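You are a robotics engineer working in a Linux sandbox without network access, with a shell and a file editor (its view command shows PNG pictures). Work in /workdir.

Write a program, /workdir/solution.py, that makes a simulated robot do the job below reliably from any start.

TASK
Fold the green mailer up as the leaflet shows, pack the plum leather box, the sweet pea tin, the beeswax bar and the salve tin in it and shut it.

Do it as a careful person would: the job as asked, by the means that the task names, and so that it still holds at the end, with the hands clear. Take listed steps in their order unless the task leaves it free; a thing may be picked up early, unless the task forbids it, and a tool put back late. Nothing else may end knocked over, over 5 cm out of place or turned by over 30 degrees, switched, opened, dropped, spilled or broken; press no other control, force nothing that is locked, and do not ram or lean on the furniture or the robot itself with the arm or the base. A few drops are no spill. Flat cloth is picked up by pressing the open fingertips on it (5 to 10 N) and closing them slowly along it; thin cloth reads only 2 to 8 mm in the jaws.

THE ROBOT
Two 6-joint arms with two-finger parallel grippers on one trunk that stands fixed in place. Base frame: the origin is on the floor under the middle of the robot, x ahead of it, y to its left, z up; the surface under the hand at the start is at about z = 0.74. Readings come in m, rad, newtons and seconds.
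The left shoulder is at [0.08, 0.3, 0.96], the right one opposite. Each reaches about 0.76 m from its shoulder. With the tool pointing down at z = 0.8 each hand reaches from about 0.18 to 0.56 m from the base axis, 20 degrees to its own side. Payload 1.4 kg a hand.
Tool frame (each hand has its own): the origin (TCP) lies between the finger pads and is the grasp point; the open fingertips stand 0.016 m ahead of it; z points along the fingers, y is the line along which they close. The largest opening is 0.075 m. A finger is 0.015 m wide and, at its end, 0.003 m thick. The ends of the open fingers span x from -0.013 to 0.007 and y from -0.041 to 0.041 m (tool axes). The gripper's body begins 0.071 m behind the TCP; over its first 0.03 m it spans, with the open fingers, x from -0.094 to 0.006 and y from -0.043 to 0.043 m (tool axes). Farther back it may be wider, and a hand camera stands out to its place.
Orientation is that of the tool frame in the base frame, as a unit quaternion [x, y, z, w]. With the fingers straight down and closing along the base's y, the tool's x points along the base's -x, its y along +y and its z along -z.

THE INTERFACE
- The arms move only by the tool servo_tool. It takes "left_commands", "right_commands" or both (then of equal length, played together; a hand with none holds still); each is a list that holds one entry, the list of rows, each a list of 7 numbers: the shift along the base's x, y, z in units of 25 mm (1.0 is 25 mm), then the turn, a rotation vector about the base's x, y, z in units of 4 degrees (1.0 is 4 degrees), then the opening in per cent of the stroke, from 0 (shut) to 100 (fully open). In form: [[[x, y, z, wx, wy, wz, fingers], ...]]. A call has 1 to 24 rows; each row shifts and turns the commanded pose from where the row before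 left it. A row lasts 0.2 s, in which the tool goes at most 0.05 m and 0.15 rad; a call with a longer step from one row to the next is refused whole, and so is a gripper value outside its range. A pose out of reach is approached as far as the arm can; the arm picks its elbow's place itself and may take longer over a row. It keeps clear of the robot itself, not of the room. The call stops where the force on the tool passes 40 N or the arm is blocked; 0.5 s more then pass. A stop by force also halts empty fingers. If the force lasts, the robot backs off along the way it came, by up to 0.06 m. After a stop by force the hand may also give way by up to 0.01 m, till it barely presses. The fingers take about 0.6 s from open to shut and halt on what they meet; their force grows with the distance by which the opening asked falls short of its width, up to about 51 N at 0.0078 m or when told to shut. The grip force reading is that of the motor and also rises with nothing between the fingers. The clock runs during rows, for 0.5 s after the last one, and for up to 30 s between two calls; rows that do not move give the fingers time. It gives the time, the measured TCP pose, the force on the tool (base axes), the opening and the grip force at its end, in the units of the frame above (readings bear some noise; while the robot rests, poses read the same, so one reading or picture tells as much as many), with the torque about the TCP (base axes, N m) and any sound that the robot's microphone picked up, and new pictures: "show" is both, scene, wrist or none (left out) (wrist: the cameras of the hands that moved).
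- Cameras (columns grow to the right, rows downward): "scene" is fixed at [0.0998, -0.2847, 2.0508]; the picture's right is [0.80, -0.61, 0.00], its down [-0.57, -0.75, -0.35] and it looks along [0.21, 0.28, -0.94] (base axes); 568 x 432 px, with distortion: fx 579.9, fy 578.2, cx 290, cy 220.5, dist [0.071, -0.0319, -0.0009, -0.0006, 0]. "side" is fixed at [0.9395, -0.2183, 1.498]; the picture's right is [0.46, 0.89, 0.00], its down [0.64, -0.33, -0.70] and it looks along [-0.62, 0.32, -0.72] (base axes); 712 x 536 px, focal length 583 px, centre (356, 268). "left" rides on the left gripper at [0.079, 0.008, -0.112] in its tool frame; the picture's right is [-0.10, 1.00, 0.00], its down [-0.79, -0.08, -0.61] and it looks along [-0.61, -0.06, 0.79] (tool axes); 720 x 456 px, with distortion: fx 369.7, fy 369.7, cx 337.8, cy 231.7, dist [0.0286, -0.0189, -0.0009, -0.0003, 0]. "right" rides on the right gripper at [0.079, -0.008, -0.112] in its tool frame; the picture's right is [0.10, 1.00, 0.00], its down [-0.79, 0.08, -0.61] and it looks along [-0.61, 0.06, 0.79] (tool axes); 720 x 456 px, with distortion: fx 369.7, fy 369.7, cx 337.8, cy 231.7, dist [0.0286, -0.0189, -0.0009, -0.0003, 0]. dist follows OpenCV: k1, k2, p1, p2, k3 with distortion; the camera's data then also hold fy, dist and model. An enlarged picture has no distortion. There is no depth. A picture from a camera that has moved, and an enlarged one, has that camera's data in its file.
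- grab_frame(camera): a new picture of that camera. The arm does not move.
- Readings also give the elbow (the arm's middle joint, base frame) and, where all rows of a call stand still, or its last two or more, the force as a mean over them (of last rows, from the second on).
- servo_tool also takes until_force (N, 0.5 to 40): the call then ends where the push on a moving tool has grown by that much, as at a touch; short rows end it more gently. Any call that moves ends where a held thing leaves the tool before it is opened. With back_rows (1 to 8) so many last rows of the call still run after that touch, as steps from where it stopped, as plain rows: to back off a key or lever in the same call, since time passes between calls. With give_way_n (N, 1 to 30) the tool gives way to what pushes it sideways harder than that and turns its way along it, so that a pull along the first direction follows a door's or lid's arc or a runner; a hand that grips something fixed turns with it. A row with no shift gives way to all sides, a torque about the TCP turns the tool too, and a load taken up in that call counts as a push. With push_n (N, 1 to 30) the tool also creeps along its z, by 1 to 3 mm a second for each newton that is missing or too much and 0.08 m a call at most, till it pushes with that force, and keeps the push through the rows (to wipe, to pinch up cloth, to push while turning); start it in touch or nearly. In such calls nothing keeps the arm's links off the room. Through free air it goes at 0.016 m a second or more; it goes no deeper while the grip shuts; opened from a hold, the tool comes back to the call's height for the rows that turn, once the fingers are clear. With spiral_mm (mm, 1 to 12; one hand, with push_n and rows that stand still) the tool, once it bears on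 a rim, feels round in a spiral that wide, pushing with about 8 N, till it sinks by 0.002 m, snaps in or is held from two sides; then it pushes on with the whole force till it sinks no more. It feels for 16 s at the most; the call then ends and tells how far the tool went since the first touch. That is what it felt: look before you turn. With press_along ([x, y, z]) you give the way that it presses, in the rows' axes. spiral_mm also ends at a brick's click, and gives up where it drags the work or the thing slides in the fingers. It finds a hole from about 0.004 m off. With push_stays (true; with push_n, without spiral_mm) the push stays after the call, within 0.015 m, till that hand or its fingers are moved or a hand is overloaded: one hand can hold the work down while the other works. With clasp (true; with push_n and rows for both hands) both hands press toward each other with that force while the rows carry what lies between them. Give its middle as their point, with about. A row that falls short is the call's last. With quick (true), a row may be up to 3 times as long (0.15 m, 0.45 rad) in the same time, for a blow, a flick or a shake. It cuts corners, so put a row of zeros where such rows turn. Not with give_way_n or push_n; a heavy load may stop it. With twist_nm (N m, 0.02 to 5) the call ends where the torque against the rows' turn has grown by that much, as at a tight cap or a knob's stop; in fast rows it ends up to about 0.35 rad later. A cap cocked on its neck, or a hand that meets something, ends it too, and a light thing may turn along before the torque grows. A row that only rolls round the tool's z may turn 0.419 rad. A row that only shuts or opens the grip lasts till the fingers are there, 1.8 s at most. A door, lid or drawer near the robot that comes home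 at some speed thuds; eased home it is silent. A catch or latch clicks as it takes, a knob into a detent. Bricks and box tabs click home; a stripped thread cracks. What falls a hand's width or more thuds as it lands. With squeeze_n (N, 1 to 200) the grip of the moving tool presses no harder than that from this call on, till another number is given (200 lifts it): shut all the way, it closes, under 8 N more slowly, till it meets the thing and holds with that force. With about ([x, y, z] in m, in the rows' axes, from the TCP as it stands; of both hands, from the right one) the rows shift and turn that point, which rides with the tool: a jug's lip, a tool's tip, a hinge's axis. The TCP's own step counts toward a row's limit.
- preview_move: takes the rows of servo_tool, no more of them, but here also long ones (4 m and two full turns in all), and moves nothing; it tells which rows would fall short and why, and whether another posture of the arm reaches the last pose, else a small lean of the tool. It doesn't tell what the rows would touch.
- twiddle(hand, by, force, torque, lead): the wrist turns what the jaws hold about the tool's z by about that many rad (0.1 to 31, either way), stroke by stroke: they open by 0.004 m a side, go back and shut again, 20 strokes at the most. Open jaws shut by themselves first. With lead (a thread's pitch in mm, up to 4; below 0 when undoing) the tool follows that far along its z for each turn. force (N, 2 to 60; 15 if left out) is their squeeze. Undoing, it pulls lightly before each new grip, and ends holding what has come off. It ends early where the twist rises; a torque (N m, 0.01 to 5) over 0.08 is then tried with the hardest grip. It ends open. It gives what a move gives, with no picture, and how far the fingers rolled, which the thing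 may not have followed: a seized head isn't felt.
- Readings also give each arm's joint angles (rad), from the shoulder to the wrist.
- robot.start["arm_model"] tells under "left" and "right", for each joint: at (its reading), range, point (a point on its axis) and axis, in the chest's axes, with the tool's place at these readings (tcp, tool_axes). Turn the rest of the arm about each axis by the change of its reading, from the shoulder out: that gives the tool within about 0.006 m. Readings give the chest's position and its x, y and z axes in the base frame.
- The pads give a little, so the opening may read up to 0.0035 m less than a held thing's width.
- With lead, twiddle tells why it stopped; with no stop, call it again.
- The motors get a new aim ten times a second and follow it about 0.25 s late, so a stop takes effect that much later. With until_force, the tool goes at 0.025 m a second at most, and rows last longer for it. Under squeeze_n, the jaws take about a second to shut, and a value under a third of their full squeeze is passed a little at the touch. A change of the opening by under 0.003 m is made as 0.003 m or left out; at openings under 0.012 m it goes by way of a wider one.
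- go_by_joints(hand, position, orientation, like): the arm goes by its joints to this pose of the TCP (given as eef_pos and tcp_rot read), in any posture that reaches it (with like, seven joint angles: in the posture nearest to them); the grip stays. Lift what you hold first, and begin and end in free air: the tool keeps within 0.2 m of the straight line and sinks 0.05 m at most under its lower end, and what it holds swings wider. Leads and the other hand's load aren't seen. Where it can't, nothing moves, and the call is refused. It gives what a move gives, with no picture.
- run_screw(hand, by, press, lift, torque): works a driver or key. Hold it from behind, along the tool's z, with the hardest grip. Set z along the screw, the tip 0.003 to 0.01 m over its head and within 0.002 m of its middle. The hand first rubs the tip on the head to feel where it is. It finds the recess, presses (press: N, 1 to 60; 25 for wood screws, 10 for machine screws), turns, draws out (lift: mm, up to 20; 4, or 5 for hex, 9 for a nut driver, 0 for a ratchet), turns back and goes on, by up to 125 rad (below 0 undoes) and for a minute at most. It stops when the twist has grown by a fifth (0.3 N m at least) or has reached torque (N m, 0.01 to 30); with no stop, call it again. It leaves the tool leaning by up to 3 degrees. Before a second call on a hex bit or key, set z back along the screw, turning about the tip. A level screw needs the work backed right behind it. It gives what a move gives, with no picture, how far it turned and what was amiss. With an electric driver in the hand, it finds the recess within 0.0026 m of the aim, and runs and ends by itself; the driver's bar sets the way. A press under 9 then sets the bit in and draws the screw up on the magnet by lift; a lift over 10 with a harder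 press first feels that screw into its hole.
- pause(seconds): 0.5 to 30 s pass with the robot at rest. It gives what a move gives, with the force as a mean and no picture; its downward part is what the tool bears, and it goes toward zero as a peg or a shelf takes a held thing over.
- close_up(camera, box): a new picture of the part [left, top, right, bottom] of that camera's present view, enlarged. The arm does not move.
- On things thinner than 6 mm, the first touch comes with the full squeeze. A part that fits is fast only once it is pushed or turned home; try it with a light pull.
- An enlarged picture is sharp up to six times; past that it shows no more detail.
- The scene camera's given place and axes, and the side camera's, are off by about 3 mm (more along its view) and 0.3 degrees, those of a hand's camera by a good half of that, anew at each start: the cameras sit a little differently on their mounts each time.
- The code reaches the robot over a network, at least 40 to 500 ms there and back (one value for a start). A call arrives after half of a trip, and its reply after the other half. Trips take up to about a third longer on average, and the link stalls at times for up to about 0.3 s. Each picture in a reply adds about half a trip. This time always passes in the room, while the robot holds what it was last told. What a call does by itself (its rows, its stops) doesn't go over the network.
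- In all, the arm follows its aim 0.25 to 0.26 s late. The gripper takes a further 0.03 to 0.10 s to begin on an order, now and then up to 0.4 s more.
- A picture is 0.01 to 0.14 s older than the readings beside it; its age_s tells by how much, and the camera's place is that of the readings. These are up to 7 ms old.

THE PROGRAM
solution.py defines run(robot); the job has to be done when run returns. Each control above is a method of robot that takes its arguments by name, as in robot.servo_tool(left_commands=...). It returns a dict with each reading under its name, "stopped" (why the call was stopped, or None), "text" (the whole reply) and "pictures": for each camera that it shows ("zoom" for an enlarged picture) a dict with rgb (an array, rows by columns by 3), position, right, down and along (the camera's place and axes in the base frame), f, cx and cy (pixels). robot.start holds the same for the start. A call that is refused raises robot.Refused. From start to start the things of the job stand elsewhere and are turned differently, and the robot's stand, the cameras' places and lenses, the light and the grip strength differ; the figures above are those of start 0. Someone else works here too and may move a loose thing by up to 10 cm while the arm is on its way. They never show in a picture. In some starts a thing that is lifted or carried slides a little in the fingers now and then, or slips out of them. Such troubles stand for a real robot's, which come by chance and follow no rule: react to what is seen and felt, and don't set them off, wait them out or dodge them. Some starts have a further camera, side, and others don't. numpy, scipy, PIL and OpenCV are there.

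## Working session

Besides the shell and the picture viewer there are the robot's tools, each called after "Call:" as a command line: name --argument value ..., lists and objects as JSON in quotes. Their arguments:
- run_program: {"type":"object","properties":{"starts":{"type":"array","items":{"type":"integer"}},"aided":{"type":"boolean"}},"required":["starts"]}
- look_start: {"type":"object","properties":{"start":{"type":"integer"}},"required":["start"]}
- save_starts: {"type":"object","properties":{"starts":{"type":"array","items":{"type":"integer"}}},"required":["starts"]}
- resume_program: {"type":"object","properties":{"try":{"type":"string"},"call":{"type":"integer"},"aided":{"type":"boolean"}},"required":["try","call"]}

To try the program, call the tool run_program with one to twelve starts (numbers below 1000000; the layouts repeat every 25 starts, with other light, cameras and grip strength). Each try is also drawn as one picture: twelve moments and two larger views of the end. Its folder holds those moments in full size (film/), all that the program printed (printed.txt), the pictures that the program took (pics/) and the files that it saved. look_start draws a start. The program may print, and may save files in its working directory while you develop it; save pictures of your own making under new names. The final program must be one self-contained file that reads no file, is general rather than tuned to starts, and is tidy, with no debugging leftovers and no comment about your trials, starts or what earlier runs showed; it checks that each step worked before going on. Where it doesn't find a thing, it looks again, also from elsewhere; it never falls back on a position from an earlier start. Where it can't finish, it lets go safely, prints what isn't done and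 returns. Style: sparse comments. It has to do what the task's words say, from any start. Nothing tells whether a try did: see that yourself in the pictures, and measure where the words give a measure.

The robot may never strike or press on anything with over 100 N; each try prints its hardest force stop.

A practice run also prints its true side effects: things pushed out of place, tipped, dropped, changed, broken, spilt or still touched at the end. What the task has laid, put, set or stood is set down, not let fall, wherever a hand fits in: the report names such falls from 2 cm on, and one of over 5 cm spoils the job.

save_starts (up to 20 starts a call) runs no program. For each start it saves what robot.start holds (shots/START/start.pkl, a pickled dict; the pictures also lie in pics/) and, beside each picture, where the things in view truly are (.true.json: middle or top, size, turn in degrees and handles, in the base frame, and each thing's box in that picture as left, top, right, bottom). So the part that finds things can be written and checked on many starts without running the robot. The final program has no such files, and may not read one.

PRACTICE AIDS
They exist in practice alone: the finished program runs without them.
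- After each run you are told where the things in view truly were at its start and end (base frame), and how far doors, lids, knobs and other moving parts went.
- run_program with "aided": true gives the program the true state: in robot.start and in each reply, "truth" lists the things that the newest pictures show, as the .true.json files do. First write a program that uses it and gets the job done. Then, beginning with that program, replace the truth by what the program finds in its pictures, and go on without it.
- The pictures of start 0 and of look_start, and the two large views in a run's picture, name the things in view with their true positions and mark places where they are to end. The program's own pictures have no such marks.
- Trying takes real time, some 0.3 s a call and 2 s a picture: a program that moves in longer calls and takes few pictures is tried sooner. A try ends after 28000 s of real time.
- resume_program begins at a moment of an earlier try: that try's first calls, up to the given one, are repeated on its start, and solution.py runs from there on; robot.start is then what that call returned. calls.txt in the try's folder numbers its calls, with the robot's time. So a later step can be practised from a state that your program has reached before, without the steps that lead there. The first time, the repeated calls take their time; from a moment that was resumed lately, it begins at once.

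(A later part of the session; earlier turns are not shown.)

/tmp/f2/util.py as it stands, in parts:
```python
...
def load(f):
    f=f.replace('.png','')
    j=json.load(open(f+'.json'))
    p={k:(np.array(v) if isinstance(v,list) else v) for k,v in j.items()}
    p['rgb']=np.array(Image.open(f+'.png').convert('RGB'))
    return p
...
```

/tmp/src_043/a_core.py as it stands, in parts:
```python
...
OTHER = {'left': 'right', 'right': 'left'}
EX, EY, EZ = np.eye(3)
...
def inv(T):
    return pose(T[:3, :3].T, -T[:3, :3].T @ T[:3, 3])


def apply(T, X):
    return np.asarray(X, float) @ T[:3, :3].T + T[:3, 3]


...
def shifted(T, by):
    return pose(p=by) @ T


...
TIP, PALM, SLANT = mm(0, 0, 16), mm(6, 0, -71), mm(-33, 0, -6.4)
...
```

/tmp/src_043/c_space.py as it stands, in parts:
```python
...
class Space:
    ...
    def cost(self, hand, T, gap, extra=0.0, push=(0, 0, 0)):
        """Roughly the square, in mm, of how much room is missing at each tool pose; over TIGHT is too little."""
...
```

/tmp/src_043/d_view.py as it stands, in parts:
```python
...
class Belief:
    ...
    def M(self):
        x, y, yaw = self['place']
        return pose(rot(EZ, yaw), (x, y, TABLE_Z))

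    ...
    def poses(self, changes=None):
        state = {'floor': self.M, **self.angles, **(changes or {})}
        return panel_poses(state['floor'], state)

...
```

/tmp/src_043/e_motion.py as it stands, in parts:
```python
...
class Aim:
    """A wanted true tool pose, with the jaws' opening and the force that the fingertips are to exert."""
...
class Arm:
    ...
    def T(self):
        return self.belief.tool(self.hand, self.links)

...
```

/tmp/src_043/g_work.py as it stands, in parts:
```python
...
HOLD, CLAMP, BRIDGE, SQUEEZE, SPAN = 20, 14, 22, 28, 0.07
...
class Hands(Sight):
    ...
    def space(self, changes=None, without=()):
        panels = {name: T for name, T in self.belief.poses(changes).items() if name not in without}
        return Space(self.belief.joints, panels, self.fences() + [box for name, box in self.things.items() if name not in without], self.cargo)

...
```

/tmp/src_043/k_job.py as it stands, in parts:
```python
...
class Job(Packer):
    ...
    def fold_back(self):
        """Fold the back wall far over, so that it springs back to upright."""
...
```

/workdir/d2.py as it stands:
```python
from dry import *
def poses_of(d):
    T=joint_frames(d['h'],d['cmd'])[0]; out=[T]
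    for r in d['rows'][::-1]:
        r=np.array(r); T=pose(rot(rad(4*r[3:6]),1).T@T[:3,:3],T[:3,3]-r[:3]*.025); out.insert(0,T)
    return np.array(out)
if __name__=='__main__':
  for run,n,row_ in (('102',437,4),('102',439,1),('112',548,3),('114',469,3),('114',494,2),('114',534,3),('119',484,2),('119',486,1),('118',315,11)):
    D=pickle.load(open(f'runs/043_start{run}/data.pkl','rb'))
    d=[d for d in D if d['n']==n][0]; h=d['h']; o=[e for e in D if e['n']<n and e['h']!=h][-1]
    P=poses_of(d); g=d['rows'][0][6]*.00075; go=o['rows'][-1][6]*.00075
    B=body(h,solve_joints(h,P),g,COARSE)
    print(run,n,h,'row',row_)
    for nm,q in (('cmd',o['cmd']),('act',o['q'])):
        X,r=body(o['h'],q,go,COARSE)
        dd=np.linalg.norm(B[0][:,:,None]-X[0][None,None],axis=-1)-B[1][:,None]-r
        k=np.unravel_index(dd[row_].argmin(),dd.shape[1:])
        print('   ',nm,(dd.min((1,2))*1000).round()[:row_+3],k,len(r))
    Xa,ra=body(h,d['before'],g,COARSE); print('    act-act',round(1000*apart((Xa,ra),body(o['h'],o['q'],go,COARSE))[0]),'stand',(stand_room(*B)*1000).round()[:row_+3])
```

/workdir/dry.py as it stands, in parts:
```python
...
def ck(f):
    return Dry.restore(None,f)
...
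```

View /workdir/pics/a.png

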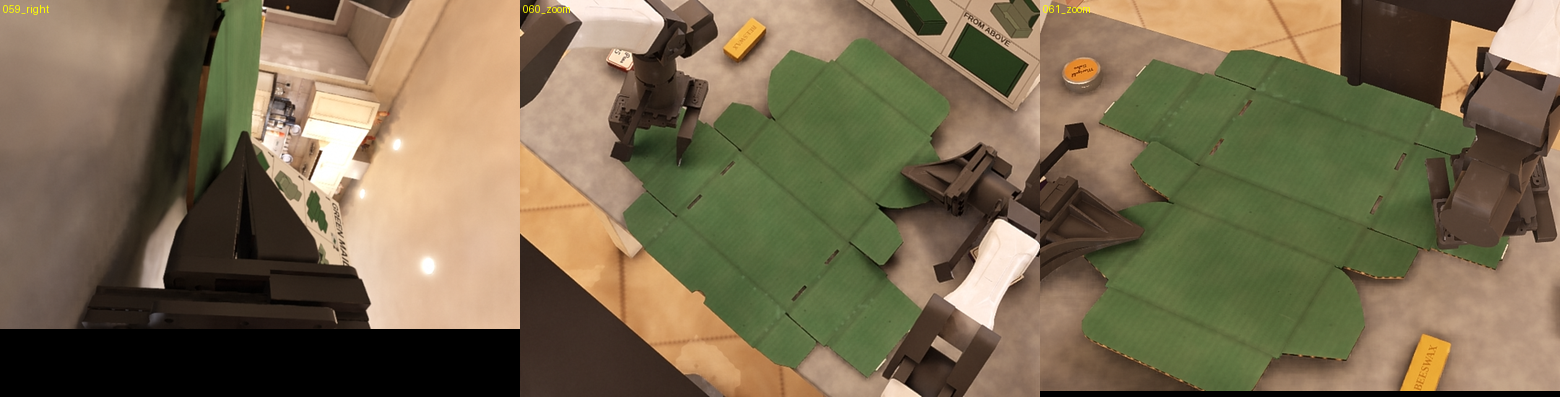

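```bash
cd /workdir; cat > d4.py <<'E'
from d2 import *
def tips(w,P): return (apply(inv(w.M),np.array([apply(T,TIP) for T in P]))*1000).round().astype(int).tolist()
for run,k,calls in (('118',3,(43,44)),('104',3,(51,)),('110',3,None),('109',5,None)):
    w=ck(f'043_start{run}/ck_{k:02d}.pkl')
    class Done(Exception): pass
    def begin(plan):
        h=plan.hand; print(run,h,'entry',tips(w,[plan.entry.T]),'path',tips(w,[a.T for a in plan.path[:3]]),'z',(plan.entry.T[:3,2]@w.M[:3,:3]).round(2),'x',(plan.entry.T[:3,0]@w.M[:3,:3]).round(2))
        ways=w.ways({h:plan.entry,OTHER[h]:Aim(shifted(plan.hold,.03*EZ),SPAN)})
        print('  way',tips(w,[a.T for a in ways[h]])[-14:],[round(float(a.rows),2) for a in ways[h][-14:]])
        print('  cost',w.space().cost(h,np.array([a.T for a in ways[h][-14:]]),0).round())
        wing=w.belief.poses()[h+' wing']; print('  wing frame: entry',(apply(inv(wing),apply(plan.entry.T,TIP))*1000).round(),'first',(apply(inv(wing),apply(plan.path[0].T,TIP))*1000).round())
        raise Done
    w.begin=begin
    try: w.fold_back()
    except Done: pass
    D=pickle.load(open(f'runs/043_start{run}/data.pkl','rb'))
    for d in D:
        if calls and d['n'] in calls and d['h']==('right' if run=='118' else 'left'): print('  sent',d['n'],tips(w,poses_of(d))[-12:])
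E
python3 d4.py 2>&1 | sed 's/, /,/g'
```

```text
118 right entry [[202,-93,21]] path [[195,-112,40],[183,-112,68],[166,-112,92]] z [-0.01  0.99 -0.16] x [-1.   -0.03 -0.1 ]
  way [[203,-33,184],[199,-36,194],[194,-41,204],[188,-45,214],[181,-51,224],[172,-56,233],[163,-63,243],[152,-69,252],[141,-77,260],[128,-84,268],[114,-92,276],[100,-100,284],[84,-108,290],[202,-93,21]] [0.45,0.45,0.45,0.45,0.45,0.45,0.45,0.45,0.45,0.45,0.45,0.45,0.45,0.01]
  cost [6. 0. 0. 0. 0. 0. 0. 0. 0. 0. 0. 0. 0. 2.]
  wing frame: entry [198. -93. -38.] first [ 200. -112.  -18.]
  sent 43 [[239,-52,-163],[243,-49,-155],[244,-47,-147],[246,-45,-134],[249,-44,-121],[250,-44,-105],[250,-45,-78],[250,-46,-50],[245,-53,-40],[235,-63,-21],[218,-76,-3],[196,-91,13]]
  sent 44 [[143,-67,283],[117,-84,297],[90,-102,305],[94,-104,280],[99,-106,255],[123,-103,220],[138,-100,178],[152,-98,136],[166,-96,94],[176,-94,52],[192,-92,11],[196,-91,13]]
104 left entry [[180,168,52]] path [[200,112,30],[186,112,64],[168,112,89]] z [ 0.18 -0.91 -0.38] x [-0.95 -0.26  0.19]
  way [[60,213,114],[73,205,109],[86,197,103],[99,190,97],[111,184,92],[122,179,87],[133,174,82],[143,171,77],[153,168,72],[161,167,67],[168,166,62],[175,166,57],[180,168,52],[180,168,52]] [0.45,0.45,0.45,0.45,0.45,0.75,0.75,0.75,1.05,1.05,1.05,1.35,1.35,0.01]
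  cost [0. 0. 0. 0. 0. 0. 0. 0. 0. 0. 0. 0. 0. 0.]
  wing frame: entry [191. 168.   1.] first [200. 112. -27.]
  sent 51 [[186,163,49],[183,150,31],[193,143,36],[195,136,33],[197,129,30],[199,122,27],[201,115,24],[203,108,22],[204,101,19],[203,101,18]]
110 left entry [[203,132,39]] path [[196,112,39],[184,112,67],[168,112,90]] z [ 0.07 -0.98 -0.17] x [-1.   -0.07 -0.01]
  way [[197,58,185],[194,62,196],[190,67,208],[185,72,219],[178,78,231],[170,85,242],[161,93,253],[150,101,264],[138,109,274],[125,118,283],[111,128,292],[95,137,301],[79,147,308],[203,132,39]] [0.45,0.45,0.45,0.45,0.45,0.45,0.45,0.45,0.45,0.45,0.45,0.45,0.45,0.01]
  cost [6. 0. 0. 0. 0. 0. 0. 0. 0. 0. 0. 0. 0. 0.]
  wing frame: entry [206. 132. -22.] first [200. 112. -19.]
109 right entry [[205,-94,31]] path [[197,-112,38],[185,-112,66],[167,-112,91]] z [ 0.13  0.95 -0.3 ] x [-0.99  0.14  0.03]
  way [[190,-54,182],[185,-56,193],[179,-58,203],[172,-61,213],[163,-64,223],[154,-67,232],[144,-71,242],[133,-74,251],[121,-78,260],[108,-83,268],[95,-87,277],[80,-91,284],[65,-95,291],[205,-94,31]] [0.45,0.45,0.45,0.45,0.45,0.45,0.45,0.45,0.45,0.45,0.45,0.45,0.45,0.01]
  cost [0. 0. 0. 0. 0. 0. 0. 0. 0. 0. 0. 0. 0. 0.]
  wing frame: entry [204. -94. -33.] first [ 200. -112.  -23.]
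```

```bash
cd /workdir; ls; wc -l src/*.py; cat mk.sh; cat exp.py
```

```text
__pycache__
blank.py
cal1.pkl
cal1.py
cal2.py
cal3.pkl
cal3.py
cal4.py
cal5.py
cal6.py
cal7.py
d2.py
d3.py
d4.py
dev.py
dry.py
dry_a.txt
dry_b.txt
e1.py
e2.py
e3.py
e4.py
e5.py
exp.py
feas.py
feas.txt
feas_a.txt
feas_b.txt
feas_c.txt
feas_d.txt
flow.py
geo.py
grip.py
ident.py
kin.py
last.sh
lg.sh
log.txt
ls_truth.py
mk.sh
mont.py
old
pics
pk.pkl
pk.py
pk2.py
pk_a.txt
pk_b.txt
plate.py
pp.py
rl.py
runs
shots
sm.py
solution.py
src
start0
sub.py
t1.py
t1b.py
t2.py
t3.py
t4.py
t5.py
t6.py
t7.py
t8.py
t9.py
util.py
vis.py
   151 src/a_core.py
    90 src/b_model.py
   246 src/c_space.py
   355 src/d_view.py
   104 src/e_items.py
   195 src/e_motion.py
    82 src/f_sight.py
   606 src/g_work.py
   160 src/h_lid.py
   165 src/i_pack.py
   385 src/k_job.py
   121 src/x_base.py
  2660 total
#!/bin/bash
cd /workdir; cat src/[a-w]_*.py src/x_base.py $@ > solution.py; python3 -m py_compile solution.py
@guard
def run(robot):
    x=X(robot); log('RESULT', x.work()); x.checkpoint('end'); x.report()
```

```bash
cd /workdir; cat src/a_core.py src/b_model.py
```

```text
import re
from collections import Counter
from contextlib import suppress
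from itertools import chain, product
from operator import itemgetter

import cv2
import numpy as np
from scipy.spatial.transform import Rotation as Rot

HANDS = ('left', 'right')
SIDE = {'left': 1, 'right': -1}
OTHER = {'left': 'right', 'right': 'left'}
EX, EY, EZ = np.eye(3)
TABLE_Z = 0.74
rad, deg = np.radians, np.degrees


class Failure(Exception):
    pass


class Stopped(Failure):
    pass


class TooNear(Failure):
    pass


class NoPlan(Failure):
    pass


def mm(*values):
    return np.array(values, float) / 1000


def unit(v):
    return np.asarray(v, float) / np.linalg.norm(v)


def rot(axis, angle):
    return cv2.Rodrigues(np.asarray(axis, float) * float(angle))[0]


def rotvec(R):
    return Rot.from_matrix(R).as_rotvec()


def pose(R=np.eye(3), p=(0, 0, 0)):
    T = np.zeros(np.broadcast_shapes(np.shape(R)[:-2], np.shape(p)[:-1]) + (4, 4))
    T[..., :3, :3], T[..., :3, 3], T[..., 3, 3] = R, p, 1
    return T


def inv(T):
    return pose(T[:3, :3].T, -T[:3, :3].T @ T[:3, 3])


def apply(T, X):
    return np.asarray(X, float) @ T[:3, :3].T + T[:3, 3]


def hinge(point, axis, angle):
    R = rot(axis, angle)
    return pose(R, point - R @ point)


def shifted(T, by):
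    return pose(p=by) @ T


def between(A, B, t):
    turn = rotvec(B[:3, :3] @ A[:3, :3].T)
    return pose(rot(turn, t) @ A[:3, :3], A[:3, 3] + t * (B[:3, 3] - A[:3, 3]))


def distance(A, B):
    return np.linalg.norm(A[:3, 3] - B[:3, 3]), np.linalg.norm(rotvec(A[:3, :3] @ B[:3, :3].T))


def heading(T):
    return np.arctan2(T[1, 0], T[0, 0])


def steps(first, last, size):
    return np.linspace(first, last, max(2, int(np.ceil(abs(last - first) / size)) + 1))


Q_MIN = np.array([-2.583, -1.536, 0.3, -1.536, 0.035, -2.059])
Q_MAX = np.array([3.019, 2.059, 3.054, 1.536, 3.107, 2.059])
STIFFNESS = np.array([80, 80, 80, 10, 10, 10.0])
UPPER_ARM, FOREARM = 0.264, np.hypot(0.245, 0.06)
DOWN = np.diag([-1.0, 1.0, -1.0])
TIP, PALM, SLANT = mm(0, 0, 16), mm(6, 0, -71), mm(-33, 0, -6.4)
STROKE = 0.075


def joint_frames(hand, q):
    """Tool pose, and a point and the axis of each joint."""
    s = SIDE[hand]
    q0, q1, q2, q3, q4, q5 = np.moveaxis(q, -1, 0)[..., None]
    ahead = np.cos(q0) * EX - s * np.sin(q0) * EY
    across = np.cos(q0) * EY + s * np.sin(q0) * EX

    def slanted(angle):
        return np.sin(angle) * ahead + np.cos(angle) * EZ

    foot = 0 * ahead + (0.06, 0.3 * s, 0.96)
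    shoulder = foot + 0.02 * ahead
    elbow = shoulder + UPPER_ARM * slanted(q1)
    top = elbow + 0.245 * slanted(q1 + q2) + 0.06 * slanted(q1 + q2 - np.pi / 2)
    down, forward = slanted(q1 + q2 + q3), slanted(q1 + q2 + q3 - np.pi / 2)
    wrist = top + 0.074 * down
    z, side = np.sin(q4) * down - s * np.cos(q4) * across, np.sin(q4) * across + s * np.cos(q4) * down
    x, y = -np.cos(q5) * forward - s * np.sin(q5) * side, np.cos(q5) * side - s * np.sin(q5) * forward
    return (pose(np.stack([x, y, z], -1), wrist + 0.044 * x + 0.1663 * z),
            np.stack([foot, shoulder, elbow, top, wrist, wrist], -2),
            np.stack([0 * ahead - s * EZ, across, across, across, s * forward, -s * z], -2))


def give(hand, q, push, contact=TIP):
    """How far the soft joints' aims must lead for this point of the tool to exert this force."""
    T, points, axes = joint_frames(hand, q)
    tip = T[..., None, :3, :] @ (*contact, 1)
    return np.cross(axes, tip - points) @ np.asarray(push, float) / STIFFNESS


def solve_joints(hand, T):
    """Elbow-up joint angles for tool poses; the elbow's angle is negative where the arm is too short."""
    s = SIDE[hand]
    x, y, z = np.moveaxis(T[..., :3, :] @ (-0.044, 0, -0.1663, 1) - (0.06, 0.3 * s, 0.96), -1, 0)
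    yaw = np.arctan2(y, x)
    R = T[..., :3, :3] @ DOWN
    cos, sin = np.cos(yaw)[..., None], np.sin(yaw)[..., None]
    ahead, across = cos * R[..., 0, :] + sin * R[..., 1, :], cos * R[..., 1, :] - sin * R[..., 0, :]
    pitch = np.arctan2(ahead[..., 2], R[..., 2, 2])
    lean = -np.arcsin(np.clip(across[..., 2], -1, 1))
    roll = np.arctan2(across[..., 0], across[..., 1])
    u, v = np.hypot(x, y) - 0.02 + 0.074 * np.sin(pitch), z + 0.074 * np.cos(pitch)
    c = (u * u + v * v - UPPER_ARM ** 2 - FOREARM ** 2) / (2 * UPPER_ARM * FOREARM)
    bend = np.arccos(np.clip(c, -1, 1))
    shoulder = np.arctan2(u, v) - np.arctan2(FOREARM * np.sin(bend), UPPER_ARM + FOREARM * np.cos(bend))
    elbow = np.where(c > 1, -c, bend + np.arctan2(0.06, 0.245))
    return np.stack([-s * yaw, shoulder, elbow, pitch + np.pi - shoulder - elbow, np.pi / 2 + s * lean, s * roll], -1)


def joint_room(q):
    """How far the joints are from their limits, and the elbow and the wrist from lying straight."""
    return np.min([np.minimum(q - Q_MIN, Q_MAX - q).min(-1), q[..., 2] - 0.5, q[..., 4] - 0.09], 0)


# The blank, in its own frame: origin under the middle of the floor, x toward the lid, y to the left.
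CARD = 0.0028


class Panel:
    def __init__(self, parent, point, axis, outline, holes=()):
        self.parent, self.axis, self.point = parent, np.array(axis, float), mm(*point, 500 * CARD)
        self.rings = [np.array(ring, float) / 1000 for ring in (outline, *holes)]
        self.length = np.ptp(self.rings[0] @ self.axis[:2])
        hull = cv2.convexHull(np.array(outline, np.float32))[:, 0] / 1000
        sides = np.roll(hull, -1, 0) - hull
        self.walls = np.c_[sides[:, 1], -sides[:, 0]] / np.linalg.norm(sides, axis=1)[:, None]
        self.limits = (self.walls * hull).sum(1)
        spots, normals = [], []
        for k, ring in enumerate(self.rings):
            ahead = np.roll(ring, -1, 0)
            sense = np.sign((ring[:, 0] * ahead[:, 1] - ring[:, 1] * ahead[:, 0]).sum()) * (-1 if k else 1)
            for a, b in zip(ring, ahead):
                n = int(round(np.linalg.norm(b - a) / 0.005))
                for t in (np.arange(n) + 0.5) / max(n, 1):
                    spots.append([*(a + t * (b - a)), 0])
                    normals.append(sense * unit([b[1] - a[1], a[0] - b[0], 0]))
        self.spots, self.normals = np.array(spots), np.array(normals)
        self.corners = np.r_[np.c_[hull, 0 * hull[:, 0]], self.spots[::5]] + CARD / 2 * EZ

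    def beyond(self, flat):
        return (self.walls @ flat.T - self.limits[:, None]).max(0)


def make_panels():
    def both(half):
        return half + [(x, -y) for x, y in half[::-1]]

    def wide(half):
        return half + [(-x, y) for x, y in half[::-1]]

    slots = [[(a * 21.5, b * 98.8), (a * 49, b * 98.8), (a * 49, b * 104), (a * 21.5, b * 104)]
             for a in (1, -1) for b in (1, -1)]
    panels = {
        'floor': Panel(None, (0, 0), EZ, both([(-66.5, 108.2), (66.5, 108.2)]), slots),
        'front': Panel('floor', (-66.5, 0), EY, both(
            [(-123.3, 2), (-124.8, 5.6), (-128.4, 9.5), (-134, 11.3), (-134, 105), (-66.5, 105)])),
        'back': Panel('floor', (66.5, 0), -EY, both([(66.5, 105), (134.2, 105)])),
        'lid': Panel('back', (134.2, 0), -EY, both([(134.2, 97.5), (263.5, 97.5)])),
        'tuck': Panel('lid', (263.5, 0), -EY, both(
            [(263.5, 91.8), (302, 91.8), (311, 90.3), (317.7, 86.5), (323.3, 78.8), (325, 70)]))}
    ear = [(70, 104.8), (70, 162.5), (73.5, 166.6), (116, 166.6), (129, 142.5), (131.3, 104.8)]
    for hand, s in SIDE.items():
        for name, parent, at, outline in (
                ('front ear', 'front', 104.8, [(-x, y) for x, y in ear]),
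                ('back ear', 'back', 104.8, ear),
                ('outer', 'floor', 108.2, wide([(68, 108.2), (68, 176.3)])),
                ('top', hand + ' outer', 176.3, wide([(64, 176.3), (64, 183.1)])),
                ('inner', hand + ' top', 183.1, wide([(62.8, 183.1), (60.5, 248.3)])),
                ('wing', 'lid', 96, [(137, 96), (139, 106.5), (143, 115), (151, 126), (162.3, 136.3),
                                     (191.8, 155.2), (235.8, 155.2), (257.6, 96)])):
            panels[f'{hand} {name}'] = Panel(parent, (0, s * at), s * EX, [(x, s * y) for x, y in outline])
    for name, panel in panels.items():
        outside = (panel.spots + 0.0007 * panel.normals)[:, :2]
        panel.cut = np.all([other.beyond(outside) > 0 for other in panels.values() if other is not panel], 0)
        panel.chain = [] if panel.parent is None else panels[panel.parent].chain + [name]
    return panels


PANELS = make_panels()
FOLDS = [name for name in PANELS if name != 'floor']


def panel_poses(M, angles):
    """Pose of each panel, from the floor's pose and the fold angles in degrees."""
    poses = {'floor': M}
    for name in FOLDS:
        panel = PANELS[name]
        poses[name] = poses[panel.parent] @ hinge(panel.point, panel.axis, rad(angles.get(name, 0)))
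    return poses


def first_hit(eye, targets, poses, skip=None):
    """How far along each ray (1 at its target) the first panel lies."""
    nearest = np.full(len(targets), np.inf)
    for name, T in poses.items():
        if name != skip:
            start = (eye - T[:3, 3]) @ T[:3, :3]
            rays = (targets - eye) @ T[:3, :3]
            t = (np.clip(start[2], 0, CARD) - start[2]) / (rays[:, 2] + 1e-12)
            hit = (t > 0) & (PANELS[name].beyond(start[:2] + t[:, None] * rays[:, :2]) < 0)
            nearest[hit] = np.minimum(nearest[hit], t[hit])
    return nearest
```

```bash
cd /workdir; cat src/c_space.py
```

```text
def finger_balls():
    """Rows of x, y (outward from the pad), z and radius in mm."""
    balls = []
    for z, r, n in ((14.5, 1.5, 3), (8, 2, 3), (0, 2.4, 4), (-10, 3, 5), (-22, 5, 5), (-36, 8, 5), (-52, 11, 5), (-64, 12, 5)):
        slant = max(-94, -6 - (16 - z) * 88 / 73)
        for t in np.linspace(0, 1, n):
            thick = max(min(r, 3), r * (1 - 0.4 * t))
            balls.append((6 - r + t * (slant + 1.5 * thick - 6 + r), thick, z, thick))
    return balls


def tool_balls(hand, finger, rail):
    """Centres, radii and the jaw that carries each."""
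    eye = np.array([90, 8 * SIDE[hand], -122])
    balls = [(x, jaw * y, z, r, jaw) for x, y, z, r in finger for jaw in (1, -1)]
    balls += [(*ball, 0) for ball in rail]
    balls += [(-44, 0, -115, 32, 0), (-44, 0, -140, 33, 0), (-44, 0, -170, 42, 0), (*eye, 20, 0)]
    balls += [(*(eye * (t, t, 1)), 10, 0) for t in (0, 0.22, 0.44, 0.66)]
    balls = np.array(balls, float)
    return balls[:, :3] / 1000, balls[:, 3] / 1000, balls[:, 4]


FINE = {hand: tool_balls(hand, finger_balls(),
                         [(x, y, -86, 15) for x in (-79, -56, -32, -9) for y in (-28, 0, 28)]
                         + [(x, y, -78, 7) for x in (-87, -1) for y in (-36, 36)]) for hand in HANDS}
COARSE = {hand: tool_balls(hand, [(-3, 2, 4, 13), (-17, 5, -22, 24), (-14, 10, -55, 25), (-48, 9, -50, 24), (-81, 11, -64, 19)],
                           [(x, y, -85, 28) for x in (-74, -14) for y in (-23, 23)]) for hand in HANDS}
LINK_RADII = mm(41, 42, 41, 35, 35, 35, 52, 52, 46, 38, 38, 38)


def body(hand, q, gap, model):
    """Centres and radii of balls that cover the hand and the arm, for several sets of joint angles."""
    centres, radii, jaws = model[hand]
    centres = centres + np.outer(jaws * gap / 2, EY)
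    T, points, axes = joint_frames(hand, np.reshape(q, (-1, 6)))
    _, shoulder, elbow, top, wrist, _ = points.transpose(1, 0, 2)
    knee = elbow + (top - elbow) * 0.29 + np.cross(top - elbow, axes[:, 1]) * 0.175
    links = [wrist + 0.063 * SIDE[hand] * axes[:, 4], (wrist + top) / 2] + [top + t * (knee - top) for t in (0, 0.24, 0.48, 0.72, 1)]
    links += [(knee + elbow) / 2] + [elbow + t * (shoulder - elbow) for t in (0, 0.25, 0.5, 0.75)]
    tool = centres @ T[:, :3, :3].transpose(0, 2, 1) + T[:, None, :3, 3]
    return np.concatenate([tool, np.stack(links, 1)], 1), np.r_[radii, LINK_RADII]


def box_distance(X, T, half):
    beyond = np.abs(apply(inv(T), X)) - half
    return np.linalg.norm(np.maximum(beyond, 0), axis=-1) + np.minimum(beyond.max(-1), 0)


STAND = [(pose(p=(0.025, 0, 0.82)), mm(135, 440, 30)), (pose(p=(-0.1, 0, 1.2)), mm(40, 40, 400))]
MARGINS = np.r_[np.clip(0.14 * np.linalg.norm(FINE['left'][0] - TIP, axis=1) - 0.003, -0.002, 0.014), np.full(len(LINK_RADII), 0.016)]
ARM_MARGIN, STAND_MARGIN = 0.024, 0.016
TIGHT = 100


def stand_room(X, radii):
    return np.min([(box_distance(X[:, :-3], *box) - radii[:-3]).min(1) for box in STAND], 0)


def apart(left, right):
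    (X, a), (Y, b) = left, right
    return (np.linalg.norm(X[:, :, None] - Y[:, None], axis=-1) - a[:, None] - b).min((1, 2))


def overlap(X, radii, others):
    flat, (centres, sizes) = X.reshape(-1, 3).astype(np.float32), (np.float32(part) for part in others)
    room = np.sqrt(np.abs((flat ** 2).sum(1) + (centres ** 2).sum(1)[:, None] - 2 * centres @ flat.T)) - sizes[:, None]
    return (radii - room.min(0).reshape(X.shape[:2])).max(1)


class Space:
    """What a hand keeps clear of: the table, panels, boxes, the robot's stand and the other arm.

    The arms keep apart both where they are and where their motors' aims lead, as the robot's own check asks."""

    def __init__(self, motors, panels, boxes, cargo, arm=None, lead=None):
        self.motors, self.panels, self.boxes, self.cargo, self.arm, self.lead = motors, panels, boxes, cargo, arm, lead

    def beside(self, hand, T, gap, push=(0, 0, 0)):
        q = solve_joints(hand, T)
        arm, lead = ((X[0], radii) for X, radii in (body(hand, a, gap, COARSE) for a in (q, self.motors(hand, T) + give(hand, q, push))))
        return Space(self.motors, self.panels, self.boxes, self.cargo, arm, lead)

    def room(self, X, reach):
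        room = X[:, 2] - TABLE_Z
        for T, half in self.boxes:
            near = np.flatnonzero(X[:, 2] < T[2, 3] + np.abs(T[2, :3]) @ half + reach)
            room[near] = np.minimum(room[near], box_distance(X[near], T, half))
        for name, T in self.panels.items():
            off = np.abs(X @ T[:3, 2] - T[:3, 3] @ T[:3, 2] - CARD / 2) - CARD / 2
            near = np.flatnonzero(off < reach)
            flat = (X[near] - T[:3, 3]) @ T[:3, :2]
            beyond = PANELS[name].beyond(flat)
            room[near] = np.minimum(room[near], np.hypot(np.maximum(beyond, 0), np.maximum(off[near], 0)))
        return room

    def pierced(self, hand, T, gap):
        """For sequences of tool poses: at which of them a finger has passed through a panel."""
        centres, _, jaws = FINE[hand]
        X = (centres + np.outer(jaws * gap / 2, EY)) @ np.swapaxes(T[..., :3, :3], -1, -2) + T[..., None, :3, 3]
        hits = np.zeros(X.shape[:-1], bool)[..., 1:, :]
        for name, frame in self.panels.items():
            local = apply(inv(frame), X) - CARD / 2 * EZ
            before, after = local[..., :-1, :, :], local[..., 1:, :, :]
            over = before[..., 2] * after[..., 2] < 0
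            before, after = before[over], after[over]
            flat = (before + (after - before) * before[:, 2:] / (before - after)[:, 2:])[:, :2]
            hits[over] |= PANELS[name].beyond(flat) < 0.002
        return np.cumsum(hits.any(-1), -1) > 0

    def cost(self, hand, T, gap, extra=0.0, push=(0, 0, 0)):
        """Roughly the square, in mm, of how much room is missing at each tool pose; over TIGHT is too little."""
        q, lead = solve_joints(hand, T), self.motors(hand, T)
        cost = (np.maximum(0.115 - joint_room(lead), 0) * 110) ** 2
        live = np.flatnonzero(cost < 400)
        cost[cost >= 400] = 1e4
        if not len(live):
            return cost
        lead = lead[live] + give(hand, q[live], push)
        cost[live] += (np.maximum(0.04 - joint_room(lead), 0) * 100) ** 2
        lack = np.zeros(len(live))
        for angles, other in ((q[live], self.arm), (lead, self.lead)):
            X, radii = body(hand, angles, gap, COARSE)
            lack = np.maximum(lack, STAND_MARGIN - stand_room(X, radii))
            if other:
                lack = np.maximum(lack, overlap(X, radii, other) + ARM_MARGIN + extra)
        cost[live] += (800 * lack) ** 2
        live = live[cost[live] < 400]
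        X, radii = body(hand, q[live], gap, FINE)
        reach = np.tile(radii + MARGINS + extra, len(live))
        lack = 1000 * np.maximum(reach - self.room(X.reshape(-1, 3), reach), 0).reshape(X.shape[:2])
        cost[live] += 0.7 * lack.max(1, initial=0) ** 2 + 0.15 * (lack ** 2).sum(1)
        if hand in self.cargo and len(live):
            X = self.cargo[hand] @ T[live, :3, :3].transpose(0, 2, 1) + T[live, None, :3, 3]
            room = self.room(X.reshape(-1, 3), 0.014 + extra).reshape(X.shape[:2]).min(1)
            cost[live] += (1000 * np.maximum(0.014 + extra - room, 0)) ** 2
        return cost


def orientations():
    k = np.arange(190) + 0.5
    tilt, bearing = np.arccos(1 - 1.1 * k / len(k)), k * np.pi * (3 - 5 ** 0.5)
    leans = Rot.from_rotvec(np.c_[np.cos(bearing), np.sin(bearing), 0 * k] * tilt[:, None]).as_matrix()
    return np.array([lean @ rot(EZ, roll) @ DOWN for lean in leans for roll in rad(np.arange(0, 360, 15))])


ORIENTATIONS = orientations()
JITTER = Rot.from_rotvec(np.r_[[[0, 0, 0]], np.random.default_rng(0).normal(0, rad(4), (120, 3))]).as_matrix()


class Station:
    """A moment of a stroke: place(R) gives the tool poses for orientations R, and what each costs."""

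    def __init__(self, space, gap=0.0, push=(0, 0, 0), place=None):
        self.place, self.space, self.gap, self.push = place, space, gap, push


def steer(hand, stations):
    """Tool poses through the stations that keep the most room and turn little, and the worst cost among them."""
    options = [ORIENTATIONS] * len(stations)
    for _ in range(3):
        layers, total = [], None
        for station, R in zip(stations, options):
            T, wish = station.place(R)
            T, wish = T[wish < 200], wish[wish < 200]
            cost = station.space.cost(hand, T, station.gap, push=station.push)
            keep = np.flatnonzero(cost < 400)
            if not len(keep):
                return None, np.inf
            T, cost, own = T[keep], cost[keep], (cost + wish)[keep]
            came = None
            if layers:
                now, last = (np.float32(deg(solve_joints(hand, poses))) for poses in (T, layers[-1][0]))
                turn = (now ** 2).sum(1)[:, None] + (last ** 2).sum(1) - 2 * now @ last.T
                through = total.astype(np.float32) + 0.02 * turn + 2 * np.maximum(turn - 26 ** 2, 0)
                came = through.argmin(1)
                own = own + through[np.arange(len(came)), came]
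            layers.append((T, cost, came))
            total = own
        k, path, worst = total.argmin(), [], 0
        for T, cost, came in layers[::-1]:
            path.insert(0, T[k])
            worst = max(worst, cost[k])
            k = None if came is None else came[k]
        options = [JITTER @ T[:3, :3] for T in path]
    if np.abs(np.diff(solve_joints(hand, np.array(path)), axis=0)).max() > rad(32):
        worst = max(worst, 2 * TIGHT)
    return path, worst


def choose(hand, strokes, stations, wish):
    """The best of several whole strokes (stroke, station, 4, 4), and its worst cost."""
    worst, total = np.zeros(len(strokes)), np.array(wish, float)
    for k, station in enumerate(stations):
        live = np.flatnonzero(worst < 400)
        cost = station.space.cost(hand, strokes[live, k], station.gap, push=station.push)
        worst[live] = np.maximum(worst[live], cost)
        total[live] += cost / len(stations)
    best = np.argmin(total + worst)
    return best, worst[best]


def joint_line(hand, A, B, step=0.02):
    a, b = solve_joints(hand, A), solve_joints(hand, B)
    shift, turn = distance(A, B)
    n = int(np.ceil(max(shift, 0.22 * turn, 0.2 * np.abs(a - b).max(), step) / step))
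    return joint_frames(hand, a + np.arange(1, n + 1)[:, None] / n * (b - a))[0]


def route(hand, A, B, gaps, space, extra, tries):
    """A way between two tool poses that is clear for both openings of the jaws, as a list of poses, or None."""
    random = np.random.default_rng(1)
    cramped = {gap: 10 + 1.3 * space.cost(hand, np.array([A, B]), gap, extra) for gap in gaps}

    def clear(T):
        fade = np.clip(1.3 - np.linalg.norm(T[:, None, :3, 3] - [A[:3, 3], B[:3, 3]], axis=2) / 0.03, 0, 1)
        return all(np.all(space.cost(hand, T, gap, extra) < np.maximum((fade * ends).max(1), 20)) for gap, ends in cramped.items())

    def leg(C, D):
        line = np.concatenate([[C], joint_line(hand, C, D, 0.008)])
        return clear(line[::5]) and not any(space.pierced(hand, line, gap).any() for gap in gaps) and clear(line)

    def exits(T):
        ways = (EZ, -T[:3, 2], unit(EZ / 2 - T[:3, 2]), unit(EZ + SIDE[hand] * EY), SIDE[hand] * EY, unit(EZ - EX))
        places = [shifted(T, length * way) for length in (0.04, 0.08, 0.13) for way in ways]
        return [T] + [C for C in places if clear(C[None]) and leg(T, C)]

    if leg(A, B):
        return list(joint_line(hand, A, B))
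    starts, ends = exits(A), exits(B)
    ways = [(C, D) for C in starts for D in ends]
    ways.sort(key=lambda way: sum(distance(*pair)[0] for pair in zip((A, *way), (*way, B))))
    ways = ways[1:40]
    for k in range(tries):
        C, D = starts[random.integers(len(starts))], ends[random.integers(len(ends))]
        via = between(C, D, random.uniform(0.2, 0.8))
        spread = 0.03 + 0.0008 * k
        via = pose(rot(random.normal(0, 4 * spread, 3), 1) @ via[:3, :3],
                   via[:3, 3] + spread * (random.normal(0, 1, 3) + EZ + SIDE[hand] * EY / 2))
        if clear(via[None]):
            ways.append((C, via, D))
    for way in ways:
        if all(leg(C, D) for C, D in zip(way, way[1:])):
            return [T for C, D in zip((A, *way), (*way, B)) if C is not D for T in joint_line(hand, C, D)]
    return None
```

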